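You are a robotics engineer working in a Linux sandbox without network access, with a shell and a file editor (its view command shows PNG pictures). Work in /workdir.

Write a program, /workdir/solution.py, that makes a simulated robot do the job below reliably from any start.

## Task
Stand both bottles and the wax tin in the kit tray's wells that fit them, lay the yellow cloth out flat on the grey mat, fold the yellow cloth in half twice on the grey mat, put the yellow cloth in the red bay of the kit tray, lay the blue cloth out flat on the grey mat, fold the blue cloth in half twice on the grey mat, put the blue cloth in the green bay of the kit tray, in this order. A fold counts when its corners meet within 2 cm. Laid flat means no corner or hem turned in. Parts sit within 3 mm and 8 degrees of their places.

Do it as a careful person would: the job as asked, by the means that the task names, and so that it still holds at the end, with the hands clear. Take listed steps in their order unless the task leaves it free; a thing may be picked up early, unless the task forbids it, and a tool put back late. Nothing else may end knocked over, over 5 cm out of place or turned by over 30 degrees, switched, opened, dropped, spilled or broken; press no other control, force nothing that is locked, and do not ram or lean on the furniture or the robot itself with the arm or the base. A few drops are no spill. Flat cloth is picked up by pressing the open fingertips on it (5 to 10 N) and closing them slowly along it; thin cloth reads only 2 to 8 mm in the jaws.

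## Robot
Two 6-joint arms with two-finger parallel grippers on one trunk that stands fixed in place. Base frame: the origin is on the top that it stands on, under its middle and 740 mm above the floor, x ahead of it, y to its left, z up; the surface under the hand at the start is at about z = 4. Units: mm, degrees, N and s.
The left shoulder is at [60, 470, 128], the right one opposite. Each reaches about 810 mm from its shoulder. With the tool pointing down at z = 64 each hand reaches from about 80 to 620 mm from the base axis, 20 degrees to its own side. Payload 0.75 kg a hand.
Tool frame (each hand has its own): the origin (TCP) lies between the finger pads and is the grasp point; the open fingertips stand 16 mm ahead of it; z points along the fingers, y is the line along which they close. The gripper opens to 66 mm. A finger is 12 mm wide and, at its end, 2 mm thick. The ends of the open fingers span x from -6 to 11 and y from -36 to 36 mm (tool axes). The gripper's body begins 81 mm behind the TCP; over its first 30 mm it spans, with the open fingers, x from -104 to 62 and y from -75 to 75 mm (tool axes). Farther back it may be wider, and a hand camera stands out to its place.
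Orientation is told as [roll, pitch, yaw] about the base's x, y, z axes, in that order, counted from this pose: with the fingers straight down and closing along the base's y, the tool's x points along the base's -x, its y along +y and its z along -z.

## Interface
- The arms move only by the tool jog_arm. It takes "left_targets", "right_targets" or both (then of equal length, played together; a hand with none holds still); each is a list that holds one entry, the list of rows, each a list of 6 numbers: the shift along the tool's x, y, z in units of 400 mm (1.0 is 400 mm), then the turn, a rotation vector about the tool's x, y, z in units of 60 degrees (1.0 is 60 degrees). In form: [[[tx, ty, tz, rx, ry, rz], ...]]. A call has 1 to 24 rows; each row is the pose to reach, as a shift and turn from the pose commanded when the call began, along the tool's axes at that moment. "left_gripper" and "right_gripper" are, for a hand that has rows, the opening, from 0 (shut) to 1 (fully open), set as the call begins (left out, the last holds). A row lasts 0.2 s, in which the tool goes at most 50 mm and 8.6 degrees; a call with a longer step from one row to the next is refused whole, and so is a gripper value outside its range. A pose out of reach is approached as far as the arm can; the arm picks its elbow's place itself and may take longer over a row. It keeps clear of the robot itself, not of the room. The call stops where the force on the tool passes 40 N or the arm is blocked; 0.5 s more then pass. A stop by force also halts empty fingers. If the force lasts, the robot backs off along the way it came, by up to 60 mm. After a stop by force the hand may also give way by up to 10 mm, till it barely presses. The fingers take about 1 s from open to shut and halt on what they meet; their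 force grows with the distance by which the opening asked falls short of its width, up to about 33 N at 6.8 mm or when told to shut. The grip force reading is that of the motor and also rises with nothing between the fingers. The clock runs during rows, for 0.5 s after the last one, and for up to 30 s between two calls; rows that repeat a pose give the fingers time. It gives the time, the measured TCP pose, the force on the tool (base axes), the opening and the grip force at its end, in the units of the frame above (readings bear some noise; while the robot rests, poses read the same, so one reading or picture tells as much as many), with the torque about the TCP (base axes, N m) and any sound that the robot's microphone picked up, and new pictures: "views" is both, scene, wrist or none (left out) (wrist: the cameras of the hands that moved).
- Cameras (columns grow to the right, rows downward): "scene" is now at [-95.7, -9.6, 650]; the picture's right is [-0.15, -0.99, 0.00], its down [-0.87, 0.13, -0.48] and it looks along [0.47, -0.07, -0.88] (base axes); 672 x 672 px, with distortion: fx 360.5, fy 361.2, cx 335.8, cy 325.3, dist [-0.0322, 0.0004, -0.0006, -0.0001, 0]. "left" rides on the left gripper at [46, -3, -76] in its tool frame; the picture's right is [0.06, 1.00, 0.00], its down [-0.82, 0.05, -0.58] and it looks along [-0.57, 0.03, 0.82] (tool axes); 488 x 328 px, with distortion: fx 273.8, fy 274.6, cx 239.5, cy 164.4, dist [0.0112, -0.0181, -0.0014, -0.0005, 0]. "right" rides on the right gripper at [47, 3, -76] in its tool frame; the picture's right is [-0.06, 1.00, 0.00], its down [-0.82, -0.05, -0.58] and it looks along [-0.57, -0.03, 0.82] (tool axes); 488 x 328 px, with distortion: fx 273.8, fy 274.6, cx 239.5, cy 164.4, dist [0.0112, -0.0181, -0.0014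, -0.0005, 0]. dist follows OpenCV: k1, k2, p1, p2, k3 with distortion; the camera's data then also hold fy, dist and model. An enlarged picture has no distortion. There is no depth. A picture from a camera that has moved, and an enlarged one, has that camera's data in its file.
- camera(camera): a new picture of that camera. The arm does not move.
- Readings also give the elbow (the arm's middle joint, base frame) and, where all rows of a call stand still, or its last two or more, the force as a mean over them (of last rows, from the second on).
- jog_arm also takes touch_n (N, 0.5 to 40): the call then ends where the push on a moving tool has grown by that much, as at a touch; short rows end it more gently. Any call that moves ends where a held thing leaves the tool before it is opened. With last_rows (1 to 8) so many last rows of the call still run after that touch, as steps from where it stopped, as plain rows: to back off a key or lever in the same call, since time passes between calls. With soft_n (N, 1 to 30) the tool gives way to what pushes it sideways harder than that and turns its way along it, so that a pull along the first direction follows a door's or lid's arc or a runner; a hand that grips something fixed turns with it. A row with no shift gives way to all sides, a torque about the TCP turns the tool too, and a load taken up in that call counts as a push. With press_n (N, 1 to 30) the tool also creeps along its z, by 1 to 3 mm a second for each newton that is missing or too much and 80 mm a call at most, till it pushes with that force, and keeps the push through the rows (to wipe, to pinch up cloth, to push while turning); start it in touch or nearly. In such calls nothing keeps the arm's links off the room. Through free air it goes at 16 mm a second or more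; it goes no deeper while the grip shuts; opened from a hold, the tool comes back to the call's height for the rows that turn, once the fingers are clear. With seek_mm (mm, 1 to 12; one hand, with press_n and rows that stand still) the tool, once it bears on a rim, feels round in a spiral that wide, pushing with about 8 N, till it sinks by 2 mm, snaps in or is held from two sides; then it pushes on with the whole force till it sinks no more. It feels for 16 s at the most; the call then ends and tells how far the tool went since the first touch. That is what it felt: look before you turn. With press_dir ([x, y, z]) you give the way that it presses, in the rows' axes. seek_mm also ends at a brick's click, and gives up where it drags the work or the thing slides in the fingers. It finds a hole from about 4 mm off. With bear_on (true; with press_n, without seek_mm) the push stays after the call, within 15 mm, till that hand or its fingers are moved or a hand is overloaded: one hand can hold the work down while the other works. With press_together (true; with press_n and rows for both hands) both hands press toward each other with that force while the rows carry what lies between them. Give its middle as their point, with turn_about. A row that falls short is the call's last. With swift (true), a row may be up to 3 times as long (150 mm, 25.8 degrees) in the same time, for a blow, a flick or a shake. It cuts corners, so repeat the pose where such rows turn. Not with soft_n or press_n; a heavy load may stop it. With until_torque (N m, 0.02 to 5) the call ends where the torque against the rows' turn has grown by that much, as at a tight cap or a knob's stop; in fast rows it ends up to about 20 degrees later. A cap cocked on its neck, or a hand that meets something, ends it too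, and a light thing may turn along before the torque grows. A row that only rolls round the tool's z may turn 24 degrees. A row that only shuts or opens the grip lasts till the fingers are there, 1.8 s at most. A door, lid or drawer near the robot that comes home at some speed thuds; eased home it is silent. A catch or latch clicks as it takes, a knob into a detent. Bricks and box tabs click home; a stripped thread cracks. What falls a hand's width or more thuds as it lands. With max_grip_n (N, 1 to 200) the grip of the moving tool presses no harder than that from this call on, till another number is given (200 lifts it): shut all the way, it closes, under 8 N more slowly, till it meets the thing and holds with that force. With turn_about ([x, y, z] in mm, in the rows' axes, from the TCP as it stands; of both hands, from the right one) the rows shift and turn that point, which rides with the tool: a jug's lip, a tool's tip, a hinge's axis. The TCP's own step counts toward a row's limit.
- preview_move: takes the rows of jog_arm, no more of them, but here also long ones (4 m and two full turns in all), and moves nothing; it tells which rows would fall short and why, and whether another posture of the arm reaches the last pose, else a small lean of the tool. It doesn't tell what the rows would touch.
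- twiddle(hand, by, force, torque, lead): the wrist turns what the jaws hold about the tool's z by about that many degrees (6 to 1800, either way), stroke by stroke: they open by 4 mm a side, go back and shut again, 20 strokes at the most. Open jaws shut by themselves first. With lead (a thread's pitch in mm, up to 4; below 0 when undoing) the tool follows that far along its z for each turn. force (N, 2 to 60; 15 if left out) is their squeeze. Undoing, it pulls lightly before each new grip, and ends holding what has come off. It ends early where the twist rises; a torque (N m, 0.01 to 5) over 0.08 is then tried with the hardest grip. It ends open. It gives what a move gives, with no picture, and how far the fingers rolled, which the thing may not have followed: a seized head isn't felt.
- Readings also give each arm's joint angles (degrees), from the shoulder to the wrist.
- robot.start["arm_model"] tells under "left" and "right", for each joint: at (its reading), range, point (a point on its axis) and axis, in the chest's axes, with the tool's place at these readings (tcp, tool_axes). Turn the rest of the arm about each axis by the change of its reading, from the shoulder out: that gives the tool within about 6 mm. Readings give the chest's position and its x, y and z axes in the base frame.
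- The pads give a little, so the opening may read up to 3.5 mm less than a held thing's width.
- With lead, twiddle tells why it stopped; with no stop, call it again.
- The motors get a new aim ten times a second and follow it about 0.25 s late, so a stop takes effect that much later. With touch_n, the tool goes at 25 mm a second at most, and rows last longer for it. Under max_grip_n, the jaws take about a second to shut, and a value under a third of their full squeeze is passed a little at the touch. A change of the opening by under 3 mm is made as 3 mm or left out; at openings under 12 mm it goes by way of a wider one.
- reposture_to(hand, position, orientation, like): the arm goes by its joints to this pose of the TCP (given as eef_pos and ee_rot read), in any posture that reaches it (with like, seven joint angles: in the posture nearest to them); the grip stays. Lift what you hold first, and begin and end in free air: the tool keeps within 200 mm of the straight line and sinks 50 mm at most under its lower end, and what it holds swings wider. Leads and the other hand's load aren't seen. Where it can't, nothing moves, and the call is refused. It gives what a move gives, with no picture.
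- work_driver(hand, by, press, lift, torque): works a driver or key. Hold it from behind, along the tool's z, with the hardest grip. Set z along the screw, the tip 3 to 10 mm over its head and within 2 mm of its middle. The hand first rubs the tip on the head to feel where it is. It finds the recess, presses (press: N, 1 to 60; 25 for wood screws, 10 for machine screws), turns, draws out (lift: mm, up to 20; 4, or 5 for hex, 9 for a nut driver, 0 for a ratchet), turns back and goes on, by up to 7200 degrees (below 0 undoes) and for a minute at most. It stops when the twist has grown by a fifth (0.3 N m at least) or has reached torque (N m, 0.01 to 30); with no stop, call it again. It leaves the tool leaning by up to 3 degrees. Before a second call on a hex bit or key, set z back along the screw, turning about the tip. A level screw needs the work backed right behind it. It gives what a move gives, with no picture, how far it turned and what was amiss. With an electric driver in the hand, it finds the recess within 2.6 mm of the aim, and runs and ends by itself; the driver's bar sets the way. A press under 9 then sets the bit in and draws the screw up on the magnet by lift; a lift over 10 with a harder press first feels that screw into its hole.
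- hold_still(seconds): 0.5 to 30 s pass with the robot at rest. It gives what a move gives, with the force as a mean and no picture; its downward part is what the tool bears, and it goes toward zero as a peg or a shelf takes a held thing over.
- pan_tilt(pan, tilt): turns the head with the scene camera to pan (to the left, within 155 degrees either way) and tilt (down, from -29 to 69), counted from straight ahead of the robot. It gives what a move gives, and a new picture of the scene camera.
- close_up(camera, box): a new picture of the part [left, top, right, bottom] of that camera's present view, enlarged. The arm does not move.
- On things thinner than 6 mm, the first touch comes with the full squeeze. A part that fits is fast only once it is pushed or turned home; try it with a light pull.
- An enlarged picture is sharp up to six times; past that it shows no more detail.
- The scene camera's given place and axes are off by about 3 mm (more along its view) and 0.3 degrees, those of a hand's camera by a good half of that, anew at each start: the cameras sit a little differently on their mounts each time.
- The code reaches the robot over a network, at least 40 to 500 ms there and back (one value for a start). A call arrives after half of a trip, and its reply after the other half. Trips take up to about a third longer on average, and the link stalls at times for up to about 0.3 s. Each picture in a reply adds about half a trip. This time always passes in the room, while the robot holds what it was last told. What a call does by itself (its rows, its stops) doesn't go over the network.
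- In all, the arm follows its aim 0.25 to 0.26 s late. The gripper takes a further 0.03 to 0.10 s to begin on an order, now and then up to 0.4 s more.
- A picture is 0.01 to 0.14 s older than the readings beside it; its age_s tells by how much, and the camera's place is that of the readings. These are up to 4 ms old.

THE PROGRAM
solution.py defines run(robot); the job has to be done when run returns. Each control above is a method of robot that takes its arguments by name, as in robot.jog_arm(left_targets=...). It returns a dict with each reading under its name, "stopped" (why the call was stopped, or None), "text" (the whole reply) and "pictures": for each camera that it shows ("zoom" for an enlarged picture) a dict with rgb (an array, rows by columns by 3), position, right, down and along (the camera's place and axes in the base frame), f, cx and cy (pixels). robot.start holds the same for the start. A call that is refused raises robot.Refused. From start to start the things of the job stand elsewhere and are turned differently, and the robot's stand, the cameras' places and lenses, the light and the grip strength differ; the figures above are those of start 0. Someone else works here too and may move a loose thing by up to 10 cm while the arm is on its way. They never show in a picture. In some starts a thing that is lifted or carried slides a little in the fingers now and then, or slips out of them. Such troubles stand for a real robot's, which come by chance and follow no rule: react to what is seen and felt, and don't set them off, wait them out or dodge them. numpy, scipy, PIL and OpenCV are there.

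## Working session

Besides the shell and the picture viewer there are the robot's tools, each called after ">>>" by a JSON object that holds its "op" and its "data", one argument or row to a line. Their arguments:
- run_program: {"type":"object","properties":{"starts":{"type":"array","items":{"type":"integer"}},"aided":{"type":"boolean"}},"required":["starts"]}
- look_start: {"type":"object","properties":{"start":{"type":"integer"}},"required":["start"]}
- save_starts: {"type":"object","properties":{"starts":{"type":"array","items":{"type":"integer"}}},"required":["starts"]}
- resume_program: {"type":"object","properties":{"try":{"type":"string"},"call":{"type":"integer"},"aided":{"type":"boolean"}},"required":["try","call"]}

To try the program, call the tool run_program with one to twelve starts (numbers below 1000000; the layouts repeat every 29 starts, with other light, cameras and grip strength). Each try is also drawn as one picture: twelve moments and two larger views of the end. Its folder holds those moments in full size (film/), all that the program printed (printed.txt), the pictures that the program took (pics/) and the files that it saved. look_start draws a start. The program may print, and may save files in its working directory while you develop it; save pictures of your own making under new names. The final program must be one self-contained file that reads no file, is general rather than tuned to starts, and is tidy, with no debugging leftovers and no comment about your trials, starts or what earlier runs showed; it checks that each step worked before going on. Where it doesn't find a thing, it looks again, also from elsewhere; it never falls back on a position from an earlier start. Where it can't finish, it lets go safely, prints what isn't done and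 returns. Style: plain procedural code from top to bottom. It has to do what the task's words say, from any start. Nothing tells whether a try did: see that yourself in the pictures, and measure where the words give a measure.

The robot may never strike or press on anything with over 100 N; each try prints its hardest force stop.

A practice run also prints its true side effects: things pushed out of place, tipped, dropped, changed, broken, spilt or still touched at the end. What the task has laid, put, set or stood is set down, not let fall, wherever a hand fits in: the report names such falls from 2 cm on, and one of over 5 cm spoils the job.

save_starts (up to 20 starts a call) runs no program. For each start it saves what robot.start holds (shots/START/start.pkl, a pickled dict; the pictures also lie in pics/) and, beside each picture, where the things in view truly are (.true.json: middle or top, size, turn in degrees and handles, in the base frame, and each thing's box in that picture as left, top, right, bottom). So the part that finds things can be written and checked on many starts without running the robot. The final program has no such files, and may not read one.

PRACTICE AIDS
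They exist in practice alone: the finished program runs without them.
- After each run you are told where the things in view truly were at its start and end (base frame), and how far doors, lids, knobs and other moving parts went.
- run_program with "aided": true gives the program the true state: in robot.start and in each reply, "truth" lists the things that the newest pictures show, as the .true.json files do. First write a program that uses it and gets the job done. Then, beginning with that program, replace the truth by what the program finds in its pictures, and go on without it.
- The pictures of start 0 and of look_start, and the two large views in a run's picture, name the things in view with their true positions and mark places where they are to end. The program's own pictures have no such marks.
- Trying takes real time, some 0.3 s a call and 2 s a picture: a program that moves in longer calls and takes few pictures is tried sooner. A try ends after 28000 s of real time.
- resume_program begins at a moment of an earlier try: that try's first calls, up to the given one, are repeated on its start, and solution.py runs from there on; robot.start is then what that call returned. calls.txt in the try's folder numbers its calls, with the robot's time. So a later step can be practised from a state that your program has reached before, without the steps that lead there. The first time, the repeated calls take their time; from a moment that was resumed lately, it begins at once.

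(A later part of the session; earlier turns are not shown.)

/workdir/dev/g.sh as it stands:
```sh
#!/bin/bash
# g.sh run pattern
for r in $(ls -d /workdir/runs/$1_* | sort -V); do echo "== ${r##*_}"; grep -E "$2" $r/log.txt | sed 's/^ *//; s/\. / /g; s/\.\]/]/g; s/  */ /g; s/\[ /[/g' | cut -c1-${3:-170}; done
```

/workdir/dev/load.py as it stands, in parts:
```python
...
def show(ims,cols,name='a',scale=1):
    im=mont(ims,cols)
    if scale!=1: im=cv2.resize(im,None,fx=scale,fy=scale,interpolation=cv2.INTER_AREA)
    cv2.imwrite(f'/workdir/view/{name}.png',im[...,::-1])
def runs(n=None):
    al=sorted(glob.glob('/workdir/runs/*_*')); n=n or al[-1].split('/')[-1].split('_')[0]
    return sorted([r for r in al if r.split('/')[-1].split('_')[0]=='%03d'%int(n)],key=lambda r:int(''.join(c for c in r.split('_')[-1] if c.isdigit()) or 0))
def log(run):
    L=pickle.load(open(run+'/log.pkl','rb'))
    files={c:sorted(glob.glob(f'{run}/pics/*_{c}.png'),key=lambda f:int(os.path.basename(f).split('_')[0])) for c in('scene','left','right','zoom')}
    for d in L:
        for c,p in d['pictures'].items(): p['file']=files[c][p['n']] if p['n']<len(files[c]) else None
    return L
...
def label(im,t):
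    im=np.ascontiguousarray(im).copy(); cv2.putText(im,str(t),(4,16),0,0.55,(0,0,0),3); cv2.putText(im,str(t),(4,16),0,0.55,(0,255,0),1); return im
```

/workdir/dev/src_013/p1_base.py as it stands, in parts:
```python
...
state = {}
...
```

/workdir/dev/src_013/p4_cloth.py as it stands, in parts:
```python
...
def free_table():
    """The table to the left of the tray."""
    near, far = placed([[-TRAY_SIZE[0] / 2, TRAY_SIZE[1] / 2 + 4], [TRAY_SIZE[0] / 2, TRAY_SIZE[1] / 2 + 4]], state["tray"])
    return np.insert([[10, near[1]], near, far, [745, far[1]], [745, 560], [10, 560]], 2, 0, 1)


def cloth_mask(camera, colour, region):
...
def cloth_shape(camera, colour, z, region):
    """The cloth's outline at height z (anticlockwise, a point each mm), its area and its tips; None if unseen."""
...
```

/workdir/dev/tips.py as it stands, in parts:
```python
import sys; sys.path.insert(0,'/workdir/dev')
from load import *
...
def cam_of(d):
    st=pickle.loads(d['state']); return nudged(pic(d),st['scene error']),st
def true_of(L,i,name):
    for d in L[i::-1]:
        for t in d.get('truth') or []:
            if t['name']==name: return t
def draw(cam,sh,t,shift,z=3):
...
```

>>> {"op": "run_program", "data": {
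  "starts": [0,1,2,3,4,5,6,7,8,9,10,11],
  "aided": true
}}

```text
start 0: the program ran to its end; ended at 394 s after 217 calls; force stops 4, the hardest at 40 N; side effects: none; picture: runs/016_start0/film.png
truly, at the start (base frame, mm): white polish bottle middle [347.0, -538.0, 55.0], turned 105.0 degrees; lemon oil bottle middle [552.0, -510.0, 43.0], turned 119.0 degrees; wax tin middle [234.0, -532.0, 17.0], turned -158.0 degrees; yellow cloth middle [217.0, 231.0, 16.0], its own corners [[189.0, 257.0, 2.0], [171.0, 189.0, 36.0], [260.0, 122.0, 7.0], [281.0, 345.0, 5.0]], 40% lying open; grey mat top [345.0, -10.0, 4.0], turned -90.0 degrees; red bay of the kit tray top [267.0, -297.0, 5.0], turned -90.0 degrees; blue cloth middle [496.0, 291.0, 15.0], its own corners [[422.0, 325.0, 1.0], [485.0, 272.0, 1.0], [597.0, 255.0, 1.0], [527.0, 289.0, 33.0]], 23% lying open; green bay of the kit tray top [444.0, -297.0, 5.0], turned -90.0 degrees; kit tray middle [355.0, -330.0, 12.0], turned -90.0 degrees
truly, at the end (base frame, mm): white polish bottle middle [347.0, -538.0, 55.0], turned 105.0 degrees; lemon oil bottle middle [552.0, -510.0, 43.0], turned 119.0 degrees; wax tin middle [234.0, -532.0, 17.0], turned -158.0 degrees; yellow cloth middle [270.0, -274.0, 13.0], its own corners [[241.0, -192.0, 44.0], [193.0, -340.0, 6.0], [236.0, -204.0, 39.0], [223.0, -218.0, 40.0]], 34% lying open; grey mat top [345.0, -10.0, 4.0], turned -90.0 degrees; red bay of the kit tray top [267.0, -297.0, 5.0], turned -90.0 degrees; blue cloth middle [496.0, 291.0, 15.0], its own corners [[422.0, 325.0, 1.0], [485.0, 272.0, 1.0], [597.0, 255.0, 1.0], [527.0, 289.0, 33.0]], 23% lying open; green bay of the kit tray top [444.0, -297.0, 5.0], turned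 -90.0 degrees; kit tray middle [355.0, -330.0, 12.0], turned -90.0 degrees

start 1: the program ran to its end; ended at 150 s after 100 calls; force stops 0; side effects: none; picture: runs/016_start1/film.png
truly, at the start (base frame, mm): white polish bottle middle [180.0, -535.0, 55.0], turned 179.0 degrees; lemon oil bottle middle [386.0, -569.0, 43.0], turned -100.0 degrees; wax tin middle [266.0, -517.0, 17.0], turned 173.0 degrees; yellow cloth middle [287.0, 342.0, 17.0], its own corners [[278.0, 355.0, 1.0], [223.0, 269.0, 18.0], [318.0, 224.0, 1.0], [360.0, 449.0, 5.0]], 41% lying open; grey mat top [395.0, -10.0, 4.0], turned -90.0 degrees; red bay of the kit tray top [317.0, -297.0, 5.0], turned -90.0 degrees; blue cloth middle [554.0, 245.0, 14.0], its own corners [[470.0, 299.0, 1.0], [526.0, 255.0, 1.0], [649.0, 195.0, 1.0], [645.0, 319.0, 1.0]], 30% lying open; green bay of the kit tray top [494.0, -297.0, 5.0], turned -90.0 degrees; kit tray middle [405.0, -330.0, 12.0], turned -90.0 degrees
truly, at the end (base frame, mm): white polish bottle middle [180.0, -535.0, 55.0], turned 179.0 degrees; lemon oil bottle middle [386.0, -569.0, 43.0], turned -100.0 degrees; wax tin middle [266.0, -517.0, 17.0], turned 173.0 degrees; yellow cloth middle [284.0, 329.0, 14.0], its own corners [[283.0, 345.0, 1.0], [166.0, 302.0, 1.0], [324.0, 193.0, 1.0], [378.0, 429.0, 5.0]], 49% lying open; grey mat top [395.0, -10.0, 4.0], turned -90.0 degrees; red bay of the kit tray top [317.0, -297.0, 5.0], turned -90.0 degrees; blue cloth middle [554.0, 245.0, 14.0], its own corners [[470.0, 299.0, 1.0], [526.0, 255.0, 1.0], [649.0, 195.0, 1.0], [645.0, 319.0, 1.0]], 30% lying open; green bay of the kit tray top [494.0, -297.0, 5.0], turned -90.0 degrees; kit tray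 middle [405.0, -330.0, 12.0], turned -90.0 degrees

start 2: the program ran to its end; ended at 484 s after 268 calls; force stops 3, the hardest at 40 N; side effects: none; picture: runs/016_start2/film.png
truly, at the start (base frame, mm): white polish bottle middle [421.0, -581.0, 55.0], turned -85.0 degrees; lemon oil bottle middle [308.0, -534.0, 43.0], turned -30.0 degrees; wax tin middle [533.0, -538.0, 17.0], turned -53.0 degrees; yellow cloth middle [279.0, 255.0, 16.0], its own corners [[252.0, 277.0, 1.0], [199.0, 187.0, 2.0], [284.0, 133.0, 27.0], [386.0, 299.0, 4.0]], 40% lying open; grey mat top [395.0, -10.0, 4.0], turned -90.0 degrees; red bay of the kit tray top [316.0, -297.0, 5.0], turned -90.0 degrees; blue cloth middle [582.0, 227.0, 14.0], its own corners [[503.0, 284.0, 1.0], [554.0, 233.0, 1.0], [691.0, 173.0, 1.0], [640.0, 319.0, 1.0]], 32% lying open; green bay of the kit tray top [493.0, -297.0, 5.0], turned -90.0 degrees; kit tray middle [405.0, -330.0, 12.0], turned -90.0 degrees
truly, at the end (base frame, mm): white polish bottle middle [421.0, -581.0, 55.0], turned -85.0 degrees; lemon oil bottle middle [308.0, -534.0, 43.0], turned -30.0 degrees; wax tin middle [533.0, -538.0, 17.0], turned -53.0 degrees; yellow cloth middle [280.0, 255.0, 15.0], its own corners [[252.0, 277.0, 1.0], [195.0, 189.0, 2.0], [292.0, 137.0, 27.0], [386.0, 298.0, 4.0]], 40% lying open; grey mat top [395.0, -10.0, 4.0], turned -90.0 degrees; red bay of the kit tray top [316.0, -297.0, 5.0], turned -90.0 degrees; blue cloth middle [316.0, -299.0, 9.0], its own corners [[251.0, -272.0, 14.0], [250.0, -252.0, 8.0], [246.0, -240.0, 7.0], [267.0, -240.0, 9.0]], 28% lying open; green bay of the kit tray top [493.0, -297.0, 5.0], turned -90.0 degrees; kit tray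 middle [405.0, -330.0, 12.0], turned -90.0 degrees

start 3: the program ran to its end; ended at 418 s after 238 calls; force stops 4, the hardest at 49 N; side effects: none; picture: runs/016_start3/film.png
truly, at the start (base frame, mm): white polish bottle middle [267.0, -634.0, 55.0], turned 23.0 degrees; lemon oil bottle middle [460.0, -589.0, 43.0], turned 18.0 degrees; wax tin middle [583.0, -597.0, 17.0], turned -161.0 degrees; yellow cloth middle [246.0, 256.0, 15.0], its own corners [[248.0, 259.0, 1.0], [169.0, 234.0, 30.0], [237.0, 137.0, 1.0], [350.0, 284.0, 2.0]], 39% lying open; grey mat top [395.0, -60.0, 4.0], turned -90.0 degrees; red bay of the kit tray top [316.0, -347.0, 5.0], turned -90.0 degrees; blue cloth middle [548.0, 212.0, 15.0], its own corners [[459.0, 218.0, 1.0], [532.0, 197.0, 1.0], [639.0, 176.0, 1.0], [615.0, 298.0, 1.0]], 29% lying open; green bay of the kit tray top [493.0, -347.0, 5.0], turned -90.0 degrees; kit tray middle [405.0, -380.0, 12.0], turned -90.0 degrees
truly, at the end (base frame, mm): white polish bottle middle [267.0, -634.0, 55.0], turned 23.0 degrees; lemon oil bottle middle [460.0, -589.0, 43.0], turned 18.0 degrees; wax tin middle [583.0, -597.0, 17.0], turned -161.0 degrees; yellow cloth middle [268.0, 443.0, 7.0], its own corners [[260.0, 309.0, 4.0], [341.0, 486.0, 8.0], [175.0, 545.0, -22.0], [211.0, 417.0, 9.0]], 45% lying open; grey mat top [395.0, -60.0, 4.0], turned -90.0 degrees; red bay of the kit tray top [316.0, -347.0, 5.0], turned -90.0 degrees; blue cloth middle [548.0, 212.0, 15.0], its own corners [[459.0, 218.0, 1.0], [532.0, 197.0, 1.0], [639.0, 176.0, 1.0], [615.0, 298.0, 1.0]], 29% lying open; green bay of the kit tray top [493.0, -347.0, 5.0], turned -90.0 degrees

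start 4: the program ran to its end; ended at 472 s after 299 calls; force stops 4, the hardest at 40 N; side effects: none; picture: runs/016_start4/film.png
truly, at the start (base frame, mm): white polish bottle middle [380.0, -519.0, 55.0], turned 83.0 degrees; lemon oil bottle middle [202.0, -551.0, 43.0], turned 93.0 degrees; wax tin middle [645.0, -528.0, 17.0], turned -30.0 degrees; yellow cloth middle [286.0, 326.0, 14.0], its own corners [[270.0, 340.0, 1.0], [186.0, 272.0, 2.0], [279.0, 204.0, 1.0], [377.0, 380.0, 1.0]], 43% lying open; grey mat top [395.0, -10.0, 4.0], turned -90.0 degrees; red bay of the kit tray top [316.0, -297.0, 5.0], turned -90.0 degrees; blue cloth middle [549.0, 260.0, 17.0], its own corners [[480.0, 307.0, 1.0], [532.0, 247.0, 1.0], [611.0, 166.0, 1.0], [550.0, 234.0, 42.0]], 25% lying open; green bay of the kit tray top [493.0, -297.0, 5.0], turned -90.0 degrees; kit tray middle [405.0, -330.0, 12.0], turned -90.0 degrees
truly, at the end (base frame, mm): white polish bottle middle [380.0, -519.0, 55.0], turned 83.0 degrees; lemon oil bottle middle [202.0, -551.0, 43.0], turned 93.0 degrees; wax tin middle [645.0, -528.0, 17.0], turned -30.0 degrees; yellow cloth middle [492.0, -283.0, 15.0], its own corners [[439.0, -230.0, 14.0], [457.0, -230.0, 6.0], [442.0, -249.0, 36.0], [467.0, -238.0, 15.0]], 23% lying open; grey mat top [395.0, -10.0, 4.0], turned -90.0 degrees; red bay of the kit tray top [353.0, -320.0, 5.0], turned -78.0 degrees; blue cloth middle [549.0, 260.0, 17.0], its own corners [[480.0, 307.0, 1.0], [532.0, 247.0, 1.0], [611.0, 166.0, 1.0], [550.0, 234.0, 42.0]], 25% lying open; green bay of the kit tray top [526.0, -282.0, 5.0], turned -78.0 degrees; kit tray middle [446.0, -334.0, 12.0], turned -78.0 degrees

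start 5: the program ran to its end; ended at 399 s after 248 calls; force stops 1, the hardest at 40 N; side effects: none; picture: runs/016_start5/film.png
truly, at the start (base frame, mm): white polish bottle middle [129.0, -585.0, 55.0], turned -157.0 degrees; lemon oil bottle middle [321.0, -529.0, 43.0], turned -172.0 degrees; wax tin middle [471.0, -537.0, 17.0], turned 169.0 degrees; yellow cloth middle [137.0, 248.0, 16.0], its own corners [[136.0, 261.0, 1.0], [64.0, 190.0, 21.0], [114.0, 141.0, 6.0], [254.0, 308.0, 2.0]], 40% lying open; grey mat top [295.0, -10.0, 4.0], turned -90.0 degrees; red bay of the kit tray top [216.0, -297.0, 5.0], turned -90.0 degrees; blue cloth middle [465.0, 251.0, 14.0], its own corners [[390.0, 305.0, 1.0], [450.0, 246.0, 1.0], [547.0, 201.0, 1.0], [549.0, 335.0, 1.0]], 31% lying open; green bay of the kit tray top [393.0, -297.0, 5.0], turned -90.0 degrees
truly, at the end (base frame, mm): white polish bottle middle [129.0, -585.0, 55.0], turned -157.0 degrees; lemon oil bottle middle [321.0, -529.0, 43.0], turned -172.0 degrees; wax tin middle [471.0, -537.0, 17.0], turned 169.0 degrees; yellow cloth middle [137.0, 248.0, 16.0], its own corners [[136.0, 261.0, 1.0], [64.0, 190.0, 21.0], [114.0, 141.0, 6.0], [254.0, 308.0, 2.0]], 40% lying open; grey mat top [295.0, -10.0, 4.0], turned -90.0 degrees; red bay of the kit tray top [216.0, -297.0, 5.0], turned -90.0 degrees; blue cloth middle [389.0, -252.0, 18.0], its own corners [[322.0, -271.0, 9.0], [361.0, -156.0, 12.0], [411.0, -126.0, 5.0], [394.0, -253.0, 6.0]], 34% lying open; green bay of the kit tray top [393.0, -297.0, 5.0], turned -90.0 degrees; kit tray middle [305.0, -330.0, 12.0], turned -90.0 degrees

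start 6: the program ran to its end; ended at 403 s after 255 calls; force stops 4, the hardest at 47 N; side effects: none; picture: runs/016_start6/film.png
truly, at the start (base frame, mm): white polish bottle middle [371.0, -511.0, 55.0], turned -114.0 degrees; lemon oil bottle middle [472.0, -568.0, 43.0], turned 166.0 degrees; wax tin middle [204.0, -515.0, 17.0], turned -61.0 degrees; yellow cloth middle [264.0, 292.0, 15.0], its own corners [[224.0, 283.0, 1.0], [223.0, 194.0, 2.0], [325.0, 186.0, 8.0], [317.0, 374.0, 1.0]], 42% lying open; grey mat top [395.0, -10.0, 4.0], turned -90.0 degrees; red bay of the kit tray top [316.0, -297.0, 5.0], turned -90.0 degrees; blue cloth middle [568.0, 302.0, 15.0], its own corners [[482.0, 286.0, 1.0], [562.0, 287.0, 1.0], [677.0, 333.0, 1.0], [564.0, 417.0, 1.0]], 32% lying open; green bay of the kit tray top [493.0, -297.0, 5.0], turned -90.0 degrees; kit tray middle [405.0, -330.0, 12.0], turned -90.0 degrees
truly, at the end (base frame, mm): white polish bottle middle [371.0, -511.0, 55.0], turned -114.0 degrees; lemon oil bottle middle [472.0, -568.0, 43.0], turned 166.0 degrees; wax tin middle [204.0, -515.0, 17.0], turned -61.0 degrees; yellow cloth middle [325.0, -298.0, 11.0], its own corners [[303.0, -221.0, 36.0], [287.0, -216.0, 16.0], [293.0, -210.0, 27.0], [264.0, -368.0, 6.0]], 31% lying open; grey mat top [395.0, -10.0, 4.0], turned -90.0 degrees; red bay of the kit tray top [317.0, -304.0, 5.0], turned -90.0 degrees; blue cloth middle [568.0, 302.0, 15.0], its own corners [[482.0, 286.0, 1.0], [562.0, 287.0, 1.0], [677.0, 333.0, 1.0], [564.0, 417.0, 1.0]], 32% lying open; green bay of the kit tray top [494.0, -304.0, 5.0], turned -90.0 degrees; kit tray middle [405.0, -338.0, 12.0], turned -90.0 degrees

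start 7: the program ran to its end; ended at 477 s after 270 calls; force stops 4, the hardest at 55 N; side effects: none; picture: runs/016_start7/film.png
truly, at the start (base frame, mm): white polish bottle middle [375.0, -566.0, 55.0], turned -136.0 degrees; lemon oil bottle middle [516.0, -588.0, 43.0], turned 52.0 degrees; wax tin middle [211.0, -581.0, 17.0], turned 179.0 degrees; yellow cloth middle [177.0, 240.0, 17.0], its own corners [[174.0, 234.0, 1.0], [105.0, 203.0, 21.0], [241.0, 139.0, 1.0], [244.0, 333.0, 1.0]], 37% lying open; grey mat top [345.0, -60.0, 4.0], turned -90.0 degrees; red bay of the kit tray top [266.0, -347.0, 5.0], turned -90.0 degrees; blue cloth middle [478.0, 209.0, 13.0], its own corners [[403.0, 249.0, 3.0], [473.0, 192.0, 0.0], [562.0, 168.0, 1.0], [550.0, 290.0, 14.0]], 26% lying open; green bay of the kit tray top [443.0, -347.0, 5.0], turned -90.0 degrees; kit tray middle [355.0, -380.0, 12.0], turned -90.0 degrees
truly, at the end (base frame, mm): white polish bottle middle [375.0, -566.0, 55.0], turned -136.0 degrees; lemon oil bottle middle [516.0, -588.0, 43.0], turned 52.0 degrees; wax tin middle [211.0, -581.0, 17.0], turned 179.0 degrees; yellow cloth middle [286.0, -327.0, 14.0], its own corners [[181.0, -369.0, 17.0], [285.0, -233.0, 30.0], [253.0, -244.0, 34.0], [276.0, -253.0, 29.0]], 33% lying open; grey mat top [345.0, -60.0, 4.0], turned -90.0 degrees; red bay of the kit tray top [266.0, -347.0, 5.0], turned -90.0 degrees; blue cloth middle [478.0, 209.0, 13.0], its own corners [[403.0, 248.0, 3.0], [473.0, 192.0, 0.0], [562.0, 168.0, 1.0], [550.0, 290.0, 14.0]], 26% lying open; green bay of the kit tray top [443.0, -347.0, 5.0], turned -90.0 degrees; kit tray middle [355.0, -380.0, 12.0], turned -90.0 degrees

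start 8: the program ran to its end; ended at 401 s after 245 calls; force stops 2, the hardest at 42 N; side effects: none; picture: runs/016_start8/film.png
truly, at the start (base frame, mm): white polish bottle middle [208.0, -515.0, 55.0], turned -150.0 degrees; lemon oil bottle middle [462.0, -502.0, 43.0], turned -141.0 degrees; wax tin middle [396.0, -630.0, 17.0], turned 77.0 degrees; yellow cloth middle [284.0, 319.0, 15.0], its own corners [[275.0, 334.0, 1.0], [227.0, 229.0, 1.0], [318.0, 206.0, 1.0], [369.0, 426.0, 5.0]], 43% lying open; grey mat top [395.0, -10.0, 4.0], turned -90.0 degrees; red bay of the kit tray top [316.0, -297.0, 5.0], turned -90.0 degrees; blue cloth middle [571.0, 243.0, 14.0], its own corners [[478.0, 259.0, 1.0], [556.0, 231.0, 1.0], [678.0, 226.0, 1.0], [621.0, 344.0, 1.0]], 31% lying open; green bay of the kit tray top [493.0, -297.0, 5.0], turned -90.0 degrees; kit tray middle [405.0, -330.0, 12.0], turned -90.0 degrees
truly, at the end (base frame, mm): white polish bottle middle [208.0, -515.0, 55.0], turned -150.0 degrees; lemon oil bottle middle [462.0, -502.0, 43.0], turned -141.0 degrees; wax tin middle [396.0, -630.0, 17.0], turned 77.0 degrees; yellow cloth middle [284.0, 319.0, 15.0], its own corners [[275.0, 334.0, 1.0], [227.0, 229.0, 1.0], [318.0, 206.0, 1.0], [369.0, 426.0, 5.0]], 43% lying open; grey mat top [395.0, -10.0, 4.0], turned -90.0 degrees; red bay of the kit tray top [316.0, -297.0, 5.0], turned -90.0 degrees; blue cloth middle [310.0, -337.0, 11.0], its own corners [[252.0, -297.0, 15.0], [235.0, -290.0, 7.0], [235.0, -284.0, 6.0], [256.0, -285.0, 6.0]], 24% lying open; green bay of the kit tray top [493.0, -297.0, 5.0], turned -90.0 degrees; kit tray middle [405.0, -330.0, 12.0], turned -90.0 degrees

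start 9: the program ran to its end; ended at 213 s after 119 calls; force stops 2, the hardest at 52 N; side effects: none; picture: runs/016_start9/film.png
truly, at the start (base frame, mm): white polish bottle middle [350.0, -628.0, 55.0], turned 91.0 degrees; lemon oil bottle middle [600.0, -546.0, 43.0], turned -76.0 degrees; wax tin middle [421.0, -558.0, 17.0], turned -155.0 degrees; yellow cloth middle [252.0, 242.0, 14.0], its own corners [[230.0, 255.0, 1.0], [182.0, 176.0, 1.0], [240.0, 119.0, 5.0], [378.0, 304.0, 4.0]], 46% lying open; grey mat top [395.0, -10.0, 4.0], turned -90.0 degrees; red bay of the kit tray top [316.0, -297.0, 5.0], turned -90.0 degrees; blue cloth middle [501.0, 276.0, 13.0], its own corners [[417.0, 321.0, 1.0], [476.0, 266.0, 1.0], [604.0, 231.0, 1.0], [532.0, 268.0, 13.0]], 27% lying open; green bay of the kit tray top [493.0, -297.0, 5.0], turned -90.0 degrees
truly, at the end (base frame, mm): white polish bottle middle [350.0, -628.0, 55.0], turned 91.0 degrees; lemon oil bottle middle [600.0, -546.0, 43.0], turned -76.0 degrees; wax tin middle [421.0, -558.0, 17.0], turned -155.0 degrees; yellow cloth middle [337.0, -40.0, 6.0], its own corners [[431.0, -188.0, 9.0], [476.0, 59.0, 5.0], [230.0, 107.0, 7.0], [280.0, -124.0, 10.0]], 86% lying open; grey mat top [395.0, -10.0, 4.0], turned -90.0 degrees; red bay of the kit tray top [329.0, -282.0, 5.0], turned -91.0 degrees; blue cloth middle [501.0, 276.0, 13.0], its own corners [[417.0, 321.0, 1.0], [476.0, 266.0, 1.0], [604.0, 231.0, 1.0], [532.0, 268.0, 13.0]], 27% lying open; green bay of the kit tray top [506.0, -284.0, 5.0], turned -91.0 degrees; kit tray middle [417.0, -317.0, 12.0], turned -91.0 degrees

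start 10: the program ran to its end; ended at 456 s after 281 calls; force stops 4, the hardest at 40 N; side effects: none; picture: runs/016_start10/film.png
truly, at the start (base frame, mm): white polish bottle middle [352.0, -521.0, 55.0], turned 57.0 degrees; lemon oil bottle middle [366.0, -592.0, 43.0], turned 113.0 degrees; wax tin middle [572.0, -540.0, 17.0], turned -10.0 degrees; yellow cloth middle [265.0, 297.0, 19.0], its own corners [[269.0, 308.0, 1.0], [197.0, 236.0, 1.0], [241.0, 198.0, 1.0], [374.0, 306.0, 3.0]], 33% lying open; grey mat top [395.0, -10.0, 4.0], turned -90.0 degrees; red bay of the kit tray top [316.0, -297.0, 5.0], turned -90.0 degrees; blue cloth middle [519.0, 340.0, 16.0], its own corners [[428.0, 351.0, 1.0], [500.0, 332.0, 1.0], [613.0, 303.0, 1.0], [548.0, 346.0, 26.0]], 25% lying open; green bay of the kit tray top [493.0, -297.0, 5.0], turned -90.0 degrees; kit tray middle [405.0, -330.0, 12.0], turned -90.0 degrees
truly, at the end (base frame, mm): white polish bottle middle [352.0, -521.0, 55.0], turned 57.0 degrees; lemon oil bottle middle [366.0, -592.0, 43.0], turned 113.0 degrees; wax tin middle [572.0, -540.0, 17.0], turned -10.0 degrees; yellow cloth middle [489.0, -292.0, 8.0], its own corners [[427.0, -232.0, 13.0], [436.0, -240.0, 14.0], [427.0, -235.0, 8.0], [433.0, -234.0, 7.0]], 26% lying open; grey mat top [395.0, -10.0, 4.0], turned -90.0 degrees; red bay of the kit tray top [316.0, -297.0, 5.0], turned -90.0 degrees; blue cloth middle [519.0, 340.0, 16.0], its own corners [[428.0, 351.0, 1.0], [500.0, 332.0, 1.0], [613.0, 303.0, 1.0], [548.0, 346.0, 26.0]], 25% lying open; green bay of the kit tray top [493.0, -297.0, 5.0], turned -90.0 degrees; kit tray middle [405.0, -330.0, 12.0], turned -90.0 degrees

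start 11: the program ran to its end; ended at 215 s after 120 calls; force stops 2, the hardest at 49 N; side effects: none; picture: runs/016_start11/film.png
truly, at the start (base frame, mm): white polish bottle middle [486.0, -515.0, 55.0], turned 177.0 degrees; lemon oil bottle middle [530.0, -587.0, 43.0], turned -125.0 degrees; wax tin middle [355.0, -547.0, 17.0], turned -103.0 degrees; yellow cloth middle [278.0, 325.0, 15.0], its own corners [[269.0, 328.0, 1.0], [242.0, 234.0, 1.0], [299.0, 216.0, 1.0], [360.0, 433.0, 6.0]], 41% lying open; grey mat top [395.0, -10.0, 4.0], turned -90.0 degrees; red bay of the kit tray top [316.0, -297.0, 5.0], turned -90.0 degrees; blue cloth middle [565.0, 263.0, 14.0], its own corners [[470.0, 273.0, 1.0], [545.0, 260.0, 1.0], [678.0, 267.0, 1.0], [615.0, 357.0, 1.0]], 30% lying open; green bay of the kit tray top [493.0, -297.0, 5.0], turned -90.0 degrees; kit tray middle [405.0, -330.0, 12.0], turned -90.0 degrees
truly, at the end (base frame, mm): white polish bottle middle [486.0, -515.0, 55.0], turned 177.0 degrees; lemon oil bottle middle [530.0, -587.0, 43.0], turned -125.0 degrees; wax tin middle [355.0, -547.0, 17.0], turned -103.0 degrees; yellow cloth middle [278.0, 325.0, 15.0], its own corners [[269.0, 328.0, 1.0], [242.0, 234.0, 1.0], [299.0, 216.0, 1.0], [360.0, 433.0, 6.0]], 41% lying open; grey mat top [395.0, -10.0, 4.0], turned -90.0 degrees; red bay of the kit tray top [322.0, -274.0, 5.0], turned -90.0 degrees; blue cloth middle [352.0, -34.0, 8.0], its own corners [[343.0, -107.0, 5.0], [408.0, -179.0, 1.0], [499.0, 37.0, 13.0], [273.0, 110.0, 5.0]], 78% lying open; green bay of the kit tray top [499.0, -274.0, 5.0], turned -90.0 degrees; kit tray middle [410.0, -308.0, 12.0], turned -90.0 degrees
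```

```bash
cd /workdir; cat runs/016_*/log.txt | grep TRIAL | sed 's/^ *TRIAL //' | sort -k2,2n -k3,3n -k4,4 -k7,7n; cat runs/016_*/log.txt | grep PAT | sed 's/^ *PAT //; s/\. / /g; s/  */ /g' | sort; dev/g.sh 016 "STOP" 400 | sed 's/|l n[0-9]* \(\[[^]]*\]\) F[^|]*/L\1 /; s/|r n[0-9]* \(\[[^]]*\]\) F[^S]*/R\1 /; s/ t=[0-9.]* w=[0-9]*//; s/stopped in row//' | cut -c1-200
```

```text
yellow 0 24 follow right over -21 z0 6 16 went 13 at 21 gap 1.8 1.6 z 60 66 BOTH
yellow 0 24 follow left over -14 z0 1 1 went 17 at 26 gap 1.6 1.6 z 55 68 BOTH
blue 0 24 follow right over -12 z0 7 3 went 18 at 27 gap 1.8 1.8 z 52 63 BOTH
blue 0 24 follow right over -4 z0 17 5 went 17 at 27 gap 1.7 1.7 z 74 54 BOTH
blue 0 24 follow left over -1 z0 4 4 went 17 at 27 gap 1.8 1.8 z 64 59 BOTH
yellow 0 24 follow left over 13 z0 13 9 went 16 at 24 gap 1.6 1.6 z 59 10 TOP
blue 0 24 follow left over 20 z0 17 5 went 16 at 25 gap 1.4 1.4 z 66 5 TOP
yellow 0 24 follow right over 25 z0 20 1 went 16 at 25 gap 1.6 1.6 z 76 1 TOP
yellow 6 24 staged left over -22 z0 24 10 went 19 at 28 gap 6.1 2.2 z 45 56 BOTH
yellow 6 24 staged left over -14 z0 1 1 went 12 at 20 gap 3.1 0.0 z 1 1 NONE
yellow 6 24 staged right over -8 z0 18 13 went 10 at 18 gap 9.2 9.2 z 69 65 BOTH
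yellow 6 24 staged left over -7 z0 20 5 went 22 at 31 gap 2.1 1.9 z 88 73 BOTH
yellow 6 24 staged left over 0 z0 0 0 went 14 at 24 gap 0.0 0.0 z 0 0 NONE
yellow 6 24 staged right over 0 z0 0 0 went 5 at -161 gap 0.0 0.0 z 0 0 NONE
blue 6 24 staged right over 4 z0 4 1 went 21 at 28 gap 7.3 1.8 z 47 42 BOTH
yellow 6 24 staged right over 4 z0 8 5 went 20 at 29 gap 1.8 1.8 z 83 71 BOTH
blue 6 24 staged left over 7 z0 1 1 went 21 at 31 gap 2.1 2.1 z 69 58 BOTH
yellow 6 24 staged right over 17 z0 1 8 went 8 at 17 gap 4.2 2.2 z 32 5 TOP
blue 6 34 plain right over -13 z0 20 10 went 0 at 14 gap 2.8 1.7 z 65 59 BOTH
yellow 6 34 plain right over -10 z0 10 7 went 2 at 15 gap 2.9 2.1 z 77 64 BOTH
yellow 6 34 plain left over -6 z0 8 2 went 1 at 14 gap 1.8 1.6 z 63 46 BOTH
yellow 6 34 plain left over -2 z0 8 5 went 0 at 16 gap 31.1 9.4 z 46 7 TOP
blue 6 34 plain left over 5 z0 22 5 went 2 at 16 gap 2.0 1.9 z 69 44 BOTH
yellow 6 34 plain right over 10 z0 3 9 went 0 at 14 gap 2.4 2.2 z 69 56 BOTH
yellow 6 34 staged right over -20 z0 9 2 went 13 at 26 gap 2.7 2.7 z 32 36 BOTH
yellow 6 34 staged left over -12 z0 1 1 went 16 at 30 gap 2.5 1.6 z 73 2 TOP
blue 6 34 staged right over 3 z0 16 5 went 24 at 37 gap 2.7 1.8 z 72 67 BOTH
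yellow 6 34 staged left over 4 z0 8 3 went -1 at 14 gap 21.4 2.1 z 38 22 BOTH
yellow 6 34 staged right over 9 z0 1 7 went 18 at 31 gap 1.9 1.9 z 70 62 BOTH
blue 6 34 staged left over 12 z0 11 5 went 25 at 38 gap 2.2 2.2 z 71 52 BOTH
yellow 12 24 follow left over -24 z0 27 10 went 14 at 23 gap 1.8 1.8 z 57 71 BOTH
blue 12 24 follow right over -18 z0 8 1 went 2 at 10 gap 2.3 1.6 z 50 62 BOTH
yellow 12 24 follow left over -11 z0 21 5 went 4 at 12 gap 1.9 1.9 z 72 65 BOTH
yellow 12 24 follow right over -10 z0 7 12 went -4 at 3 gap 0.0 0.0 z 7 11 NONE
blue 12 24 follow left over -9 z0 6 2 went -1 at 9 gap 26.2 26.5 z 6 2 NONE
yellow 12 24 follow right over -7 z0 23 14 went 2 at 11 gap 9.7 8.2 z 80 72 BOTH
yellow 12 24 follow left over -2 z0 9 9 went 3 at 11 gap 14.3 14.7 z 8 9 NONE
yellow 12 24 follow left over 0 z0 0 0 went 13 at 24 gap 3.6 1.7 z 0 0 NONE
yellow 12 24 follow right over 0 z0 0 0 went -4 at -137 gap 0.0 0.0 z 0 0 NONE
blue 12 24 follow right over 2 z0 4 1 went 4 at 13 gap 1.8 1.8 z 67 59 BOTH
blue 12 24 follow left over 3 z0 1 1 went -1 at 9 gap 15.7 15.7 z 1 1 NONE
yellow 12 24 follow right over 4 z0 16 5 went 13 at 21 gap 1.8 1.8 z 87 76 BOTH
blue 12 24 staged right over -14 z0 8 8 went 18 at 26 gap 2.3 2.3 z 59 68 BOTH
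blue 12 24 staged right over -13 z0 16 12 went 18 at 26 gap 6.4 1.8 z 59 66 BOTH
yellow 12 24 staged right over -11 z0 7 14 went 15 at 22 gap 1.8 1.8 z 63 72 BOTH
yellow 12 24 staged left over -8 z0 2 1 went 14 at 22 gap 1.6 1.6 z 61 63 BOTH
blue 12 24 staged left over -1 z0 5 4 went 13 at 21 gap 1.8 1.8 z 73 71 BOTH
yellow 12 24 staged left over 9 z0 11 10 went 15 at 25 gap 4.4 1.6 z 67 9 TOP
blue 12 24 staged left over 17 z0 13 5 went 13 at 21 gap 1.5 1.5 z 70 5 TOP
yellow 12 24 staged right over 21 z0 18 1 went 14 at 22 gap 1.6 1.6 z 75 1 TOP
yellow 12 34 follow left over -24 z0 27 10 went 2 at 16 gap 24.8 25.6 z 27 14 TOP
yellow 12 34 follow left over -20 z0 1 1 went 4 at 18 gap 27.4 28.1 z 1 1 NONE
yellow 12 34 follow right over -20 z0 8 16 went -2 at 12 gap 9.7 8.4 z 72 76 BOTH
yellow 12 34 follow left over -18 z0 1 1 went -0 at 13 gap 31.9 32.5 z 1 1 NONE
yellow 12 34 follow left over -7 z0 29 5 went 4 at 17 gap 24.6 25.2 z 25 5 TOP
blue 12 34 follow right over -2 z0 3 1 went 3 at 14 gap 2.1 1.8 z 74 65 BOTH
blue 12 34 follow left over 4 z0 3 1 went 1 at 16 gap 37.1 37.4 z 2 1 NONE
yellow 12 34 follow right over 11 z0 5 5 went -0 at 14 gap 1.4 1.4 z 64 6 TOP
yellow 12 34 follow right over 13 z0 3 10 went 3 at 21 gap 1.8 1.8 z 68 9 TOP
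yellow 12 34 follow right over 22 z0 12 1 went -1 at 13 gap 1.6 1.6 z 85 1 TOP
yellow 20 24 staged right over -32 z0 9 8 went 18 at 35 gap 0.0 0.0 z 11 17 NONE
yellow 20 24 staged left over -21 z0 1 1 went 14 at 22 gap 1.6 1.6 z 53 63 BOTH
yellow 20 24 staged left over -20 z0 27 7 went 15 at 23 gap 1.8 1.8 z 68 76 BOTH
blue 20 24 staged right over -16 z0 7 1 went 22 at 31 gap 2.1 1.8 z 52 59 BOTH
yellow 20 24 staged right over -13 z0 6 11 went 14 at 23 gap 1.8 1.8 z 66 70 BOTH
yellow 20 24 staged left over -8 z0 29 5 went 18 at 28 gap 1.7 1.7 z 52 60 BOTH
blue 20 24 staged left over -4 z0 6 2 went 21 at 29 gap 5.8 1.6 z 70 66 BOTH
blue 20 24 staged right over -1 z0 3 1 went 18 at 26 gap 1.8 1.8 z 50 55 BOTH
blue 20 24 staged left over 2 z0 1 1 went 20 at 29 gap 2.1 2.1 z 69 63 BOTH
yellow 20 24 staged left over 5 z0 9 8 went 15 at 26 gap 1.6 1.6 z 64 10 TOP
yellow 20 24 staged right over 6 z0 13 6 went 10 at 17 gap 17.3 17.6 z 8 5 NONE
yellow 20 24 staged right over 16 z0 15 1 went 10 at 19 gap 1.6 1.6 z 71 1 TOP
in corner 0 1 z 1.0 1.0 miss 16 14 off 24 26 moved [3 3 0 1.] rag 3
in corner 0 1 z 8.0 8.0 miss 10 8 off 13 8 moved [ 9 3 10 19.] rag 3
in corner 0 3 z 1.0 1.0 miss 13 16 off 16 23 moved [4 1 0 2.] rag 5
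in corner 0 3 z 3.0 3.0 miss 13 16 off 13 16 moved [2 0 0 0.] rag 11
in corner 1 3 z 8.0 10.0 miss 14 14 off 14 17 moved [0 6 4 1.] rag 2
in corner 2 3 z 7.0 5.0 miss 19 20 off 21 31 moved [ 1 14 33 2.] rag 14
out corner 0 0 z 17.0 15.0 miss 8 7 off 4 4 moved [31 24 29 25.] rag 2
out corner 0 1 z 1.0 1.0 miss 14 17 off 26 22 moved [45 40 41 43.] rag 3
out corner 0 1 z 11.0 8.0 miss 11 10 off 14 13 moved [37 36 32 36.] rag 3
out corner 0 1 z 5.0 1.0 miss 17 16 off 20 24 moved [47 45 45 45.] rag 3
out corner 0 3 z 1.0 1.0 miss 16 14 off 23 22 moved [44 41 42 39.] rag 3
out corner 0 3 z 3.0 1.0 miss 16 14 off 16 14 moved [53 49 51 53.] rag 11
out corner 0 3 z 5.0 3.0 miss 12 13 off 11 13 moved [41 37 42 31.] rag 10
out corner 0 3 z 5.0 5.0 miss 10 10 off 13 13 moved [34 31 34 34.] rag 3
out corner 0 3 z 9.0 1.0 miss 14 13 off 14 16 moved [45 47 44 43.] rag 3
out corner 1 0 z 13.0 13.0 miss 3 4 off 3 3 moved [20 22 15 21.] rag 3
out corner 1 0 z 14.0 12.0 miss 6 6 off 5 5 moved [22 26 20 22.] rag 2
out corner 1 2 z 16.0 16.0 miss 9 10 off 6 7 moved [27 32 28 28.] rag 4
out corner 1 3 z 10.0 10.0 miss 14 17 off 17 19 moved [44 49 29 41.] rag 7
out corner 1 3 z 12.0 8.0 miss 13 14 off 12 14 moved [28 41 37 30.] rag 4
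out corner 2 0 z 19.0 13.0 miss 2 4 off 10 11 moved [0 0 1 1.] rag 6
out corner 2 2 z 16.0 12.0 miss 7 1 off 17 7 moved [1 1 2 1.] rag 2
out corner 2 3 z 5.0 5.0 miss 20 27 off 31 37 moved [25 19 48 24.] rag 19
out corner 2 3 z 9.0 7.0 miss 15 19 off 20 21 moved [11 15 19 8.] rag 6
out corner 3 0 z 21.0 17.0 miss 4 2 off 10 6 moved [3 2 1 4.] rag 18
out corner 3 1 z 15.0 15.0 miss 3 3 off 10 10 moved [0 0 0 0.] rag 5
out corner 3 2 z 13.0 10.0 miss 3 3 off 11 9 moved [1 1 1 3.] rag 3
out corner 3 3 z 19.0 14.0 miss 9 2 off 15 4 moved [0 0 0 1.] rag 1
== start0
#143 trial>scoop L[247.1 119.4 22 -2.5 -1.5 -19.3] R[233 -132.6 23.5 -3.6 0.5 20 ] STOP  1 (right hand): the force on the tool passed its limit at 40 N (the reading
#144 trial>scoop L[248.3 103 22.6 -2.1 -1.1 -20 ] R[234.9 -123.5 23.3 -4.6 0.7 19.8] STOP  1 (right hand): the force on the tool passed its limit at 40 N (the reading
#163 trial>scoop L[247.8 107.9 22.1 -2.8 -1.3 -11.1] R[234.6 -129.9 21.7 -4.3 0.6 10.8] STOP  3 (left hand): the force on the tool passed its limit at 40 N (the readings
#183 fold_along>scoop R[237 -141.4 21.3 -3.1 -0.5 4.5] STOP  1 (right hand): the force on the tool passed its limit at 40 N (the reading
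== start1
== start2
#153 trial>scoop L[218.8 151.7 19.1 0.7 -0.1 -12 ] R[220.3 -91.5 20.3 0.1 0.2 12.1] STOP  2 (left hand): the force on the tool passed its limit at 40 N (the readings
#172 trial>scoop L[211.9 147.9 20 1.7 0.3 -19.9] R[218.7 -104.5 20.1 1.3 -0.8 19.5] STOP  1 (left hand): the force on the tool passed its limit at 40 N (the readings
#194 trial>scoop L[209 138.1 18 4.3 0.2 -10.9] R[223.9 -101.1 17.8 2.3 -1.1 10.7] STOP  1 (right hand): the force on the tool passed its limit at 40 N (the reading
#255 stow>scoop R[223.7 41.9 17.6 1.7 -0.4 6.2] STOP  1 (right hand): the held thing left the tool; the commanded pose is now the
== start3
#151 trial>scoop L[251.4 92.2 19.1 0.1 -0.3 -5.3] R[251.2 -131.9 21.4 -0.5 -0.6 5.1] STOP  1 (left hand): the force on the tool passed its limit at 42 N (the readings
#152 trial>scoop L[251.8 93.6 19.5 0 -0.9 -3.4] R[252.9 -126.2 21.6 -1.4 -0.2 5.4] STOP  1 (left hand): the force on the tool passed its limit at 49 N (the readings
#154 trial>move right:15 left:19 L[250.4 87.3 38.5 0 -1.5 -3 ] R[251.6 -123 42.1 -1.4 -0.9 4.3] STOP  3 (left hand): the held thing left the tool; the commanded pose is now the 
#189 trial>scoop>descend>move L[233.5 550.9 21.8 18.2 1.7 -5.4] R[237.9 122.9 23.2 17.6 -1.2 7.4] STOP  4 (right hand): the force on the tool passed its limit at 49 N (the reading
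#238 fold_along>let_go>rise>move R[233.9 118.7 18.5 17.8 -1.3 5.3] STOP  4 (right hand): the force on the tool passed its limit at 48 N (the reading
== start4
#181 trial>scoop>descend>move L[281.5 48.3 26.3 5.1 1.7 -19.9] R[310.1 -189.6 44.2 4 0.1 22.2] STOP  3 (right hand): the force on the tool passed its limit at 40 N (the reading
#183 trial>scoop L[282.2 46.6 25.9 5.4 1.8 -20.1] R[312.2 -186.6 42.9 3.8 0.6 22.7] STOP  1 (left hand): the force on the tool passed its limit at 40 N (the readings
#204 trial>scoop L[277.2 38 23.4 5.8 1.4 -11.7] R[307.1 -184.3 22.1 3.1 -1.3 11.9] STOP  2 (left hand): the force on the tool passed its limit at 40 N (the readings
#244 trial>scoop L[279.5 9.6 25.2 9.9 1.6 -11.9] R[313.8 -191.7 25.8 7.1 -1.9 12.4] STOP  3 (left hand): the force on the tool passed its limit at 40 N (the readings
== start5
#152 trial>scoop L[185.9 96.9 21.7 -0.6 -0.5 -11.2] R[178.6 -154.7 22 -1.8 -0.1 11.4] STOP  1 (right hand): the force on the tool passed its limit at 40 N (the reading
== start6
#140 trial>scoop L[244.3 48.1 23 -4.8 -1.2 -11.5] R[220 -174.1 18.8 -5.7 0.9 11.6] STOP  3 (left hand): the force on the tool passed its limit at 40 N (the readings
#160 trial>scoop L[246.1 42.4 20.7 -6.3 -0.8 -5.3] R[218.2 -171.8 17 -7.6 -0.3 4.5] STOP  1 (right hand): the force on the tool passed its limit at 40 N (the reading
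#163 trial>move right:19 left:18 L[244.4 32 39.2 -5.9 -1.2 -4.9] R[220.2 -158.8 34.6 -7.9 -0.6 3.4] STOP  3 (left hand): the held thing left the tool; the commanded pose is now the 
#181 trial>scoop L[244.6 40 20.6 -6.9 -1.2 -4.7] R[214 -182.8 17.8 -8.5 0.2 4.3] STOP  1 (right hand): the force on the tool passed its limit at 47 N (the reading
#242 stow>scoop R[227.6 -88.3 20.7 17.4 -2.5 4.2] STOP  1 (right hand): the force on the tool passed its limit at 40 N (the reading
== start7
#109 pat>move left:14 L[189.3 108.2 18 -134.9 -1.6 4 ] 
#156 trial>scoop L[185.6 150.1 18.1 0.6 -0.3 -10.7] R[186.7 -108 21.7 -0.6 -0.4 11.1] STOP  1 (left hand): the force on the tool passed its limit at 40 N (the readings
#196 trial>scoop L[174.4 144.9 19.8 2.1 0.1 -19.6] R[182 -102.8 22.5 2.1 -1 19.1] STOP  1 (left hand): the force on the tool passed its limit at 42 N (the readings
#216 trial>scoop L[171.6 138.4 19.2 3.6 -0.1 -11 ] R[181.2 -103 20.7 3.2 -0.2 10.5] STOP  2 (left hand): the force on the tool passed its limit at 55 N (the readings
== start8
#151 trial>scoop L[202.7 163.1 18.7 4.8 1.4 -11.7] R[225.4 -71.7 20.9 4.3 -1.4 12.3] STOP  2 (left hand): the force on the tool passed its limit at 42 N (the readings
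#191 trial>scoop L[197.9 140.9 17.6 6.3 0.9 -11.6] R[217.1 -80.7 17.6 4.9 -1.3 12.5] STOP  2 (left hand): the force on the tool passed its limit at 40 N (the readings
== start9
#99 stretch_and_lay>pinch>descend>move L[462.3 45.4 22.4 -58.8 2 -3 ] R[425.8 -187.6 40.1 34.4 2.6 2 ] STOP  4 (right hand): the force on the tool passed its limit at 52 N (the reading
#111 stretch_and_lay>pinch>descend>move L[473.2 51.8 29 -56.9 2.6 -4 ] R[436 -184.5 39.5 35.5 2.8 1.8] STOP  4 (right hand): the force on the tool passed its limit at 45 N (the reading
== start10
#165 trial>scoop L[290.5 83.9 21.2 1.8 0.6 -11.7] R[297.7 -158.4 21.7 0.7 -0.2 11.4] STOP  3 (left hand): the force on the tool passed its limit at 40 N (the readings
#185 trial>scoop L[289.4 91.8 22.7 1.9 -0 -19.6] R[292.3 -157 22.9 1.1 -0.6 19.9] STOP  1 (left hand): the force on the tool passed its limit at 40 N (the readings
#206 trial>scoop L[290.3 81.5 21.3 1.8 0.2 -11.3] R[291.8 -149.4 22.3 -0.2 -0.5 11.4] STOP  1 (left hand): the force on the tool passed its limit at 40 N (the readings
#246 fold_along>scoop R[297.5 -157.2 21.7 1 -0.5 5.4] STOP  1 (right hand): the force on the tool passed its limit at 40 N (the reading
== start11
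#76 stretch_and_lay>pinch>descend>move L[469.9 37.2 28.3 -60.4 3.8 -6.8] R[383.1 -188.1 39.4 18.3 1.4 0.9] STOP  4 (right hand): the force on the tool passed its limit at 40 N (the reading
#88 stretch_and_lay>pinch>descend>move L[468.7 37 24.3 -59.2 3.8 -6.5] R[398.4 -173.4 39.6 46 2.2 1.7] STOP  4 (right hand): the force on the tool passed its limit at 49 N (the reading
```

```bash
cd /workdir; cat > dev/s.py <<'E'
import sys; sys.path.insert(0,'/workdir/dev')
from tips import *
# s.py run cols size until [starts]: see_cloth zooms up to the first call under function `until`
n,cols,S,until=sys.argv[1],int(sys.argv[2]),int(sys.argv[3]),sys.argv[4]; starts=sys.argv[5:]
frm=None
if ':' in until: frm,until=until.split(':')
ims=[]
for r in runs(n):
    s=r.split('start')[-1]
    if starts and s not in starts: continue
    L=log(r); row=[]; last=''; on=not frm
    for i,d in enumerate(L):
        if frm in d['stack']: on=True
        if until in d['stack'] and on: break
        if d['what']=='jog_arm' and 'see_cloth' not in d['stack']: last=([x for x in d['stack'] if x not in('spread','run','do_cloth','fold','finish')] or [''])[0][:9]
        if on and 'zoom' in d['pictures'] and 'survey' not in d['stack'] and ('see_cloth' in d['stack'] or not d['stack'] or os.environ.get('ALL')):
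            cam,st=cam_of(d); state.update(st); shift=st.get('shift',np.zeros(3))
            c=max(('yellow','blue'),key=lambda c:cloth_mask(cam,c,np.array([[0,-700,0],[745,-700,0],[745,560,0],[0,560,0.]]))[168:504,168:504].sum())
            sh=cloth_shape(cam,c,5.5,free_table()) if 'spread' in d['stack'] else None
            im=draw(cam,sh,true_of(L,i,c+' cloth'),shift,5.5)
            row.append(label(cv2.resize(im,(S,S),interpolation=cv2.INTER_AREA),f'{s} #{i} {last}'))
    if row: ims+=row+([row[0]*0]*(-len(row)%cols) if not os.environ.get('PACK') else [])
show(ims,cols)
E
sed -i "s/^import sys; sys.path.insert(0,'\/workdir\/dev')$/import sys; sys.path.insert(0,'\/workdir\/dev')/" dev/s.py; PACK=1 python3 dev/s.py 16 9 186 trial 0 1 2 3 4 5 6
```

```text
(no output)
```

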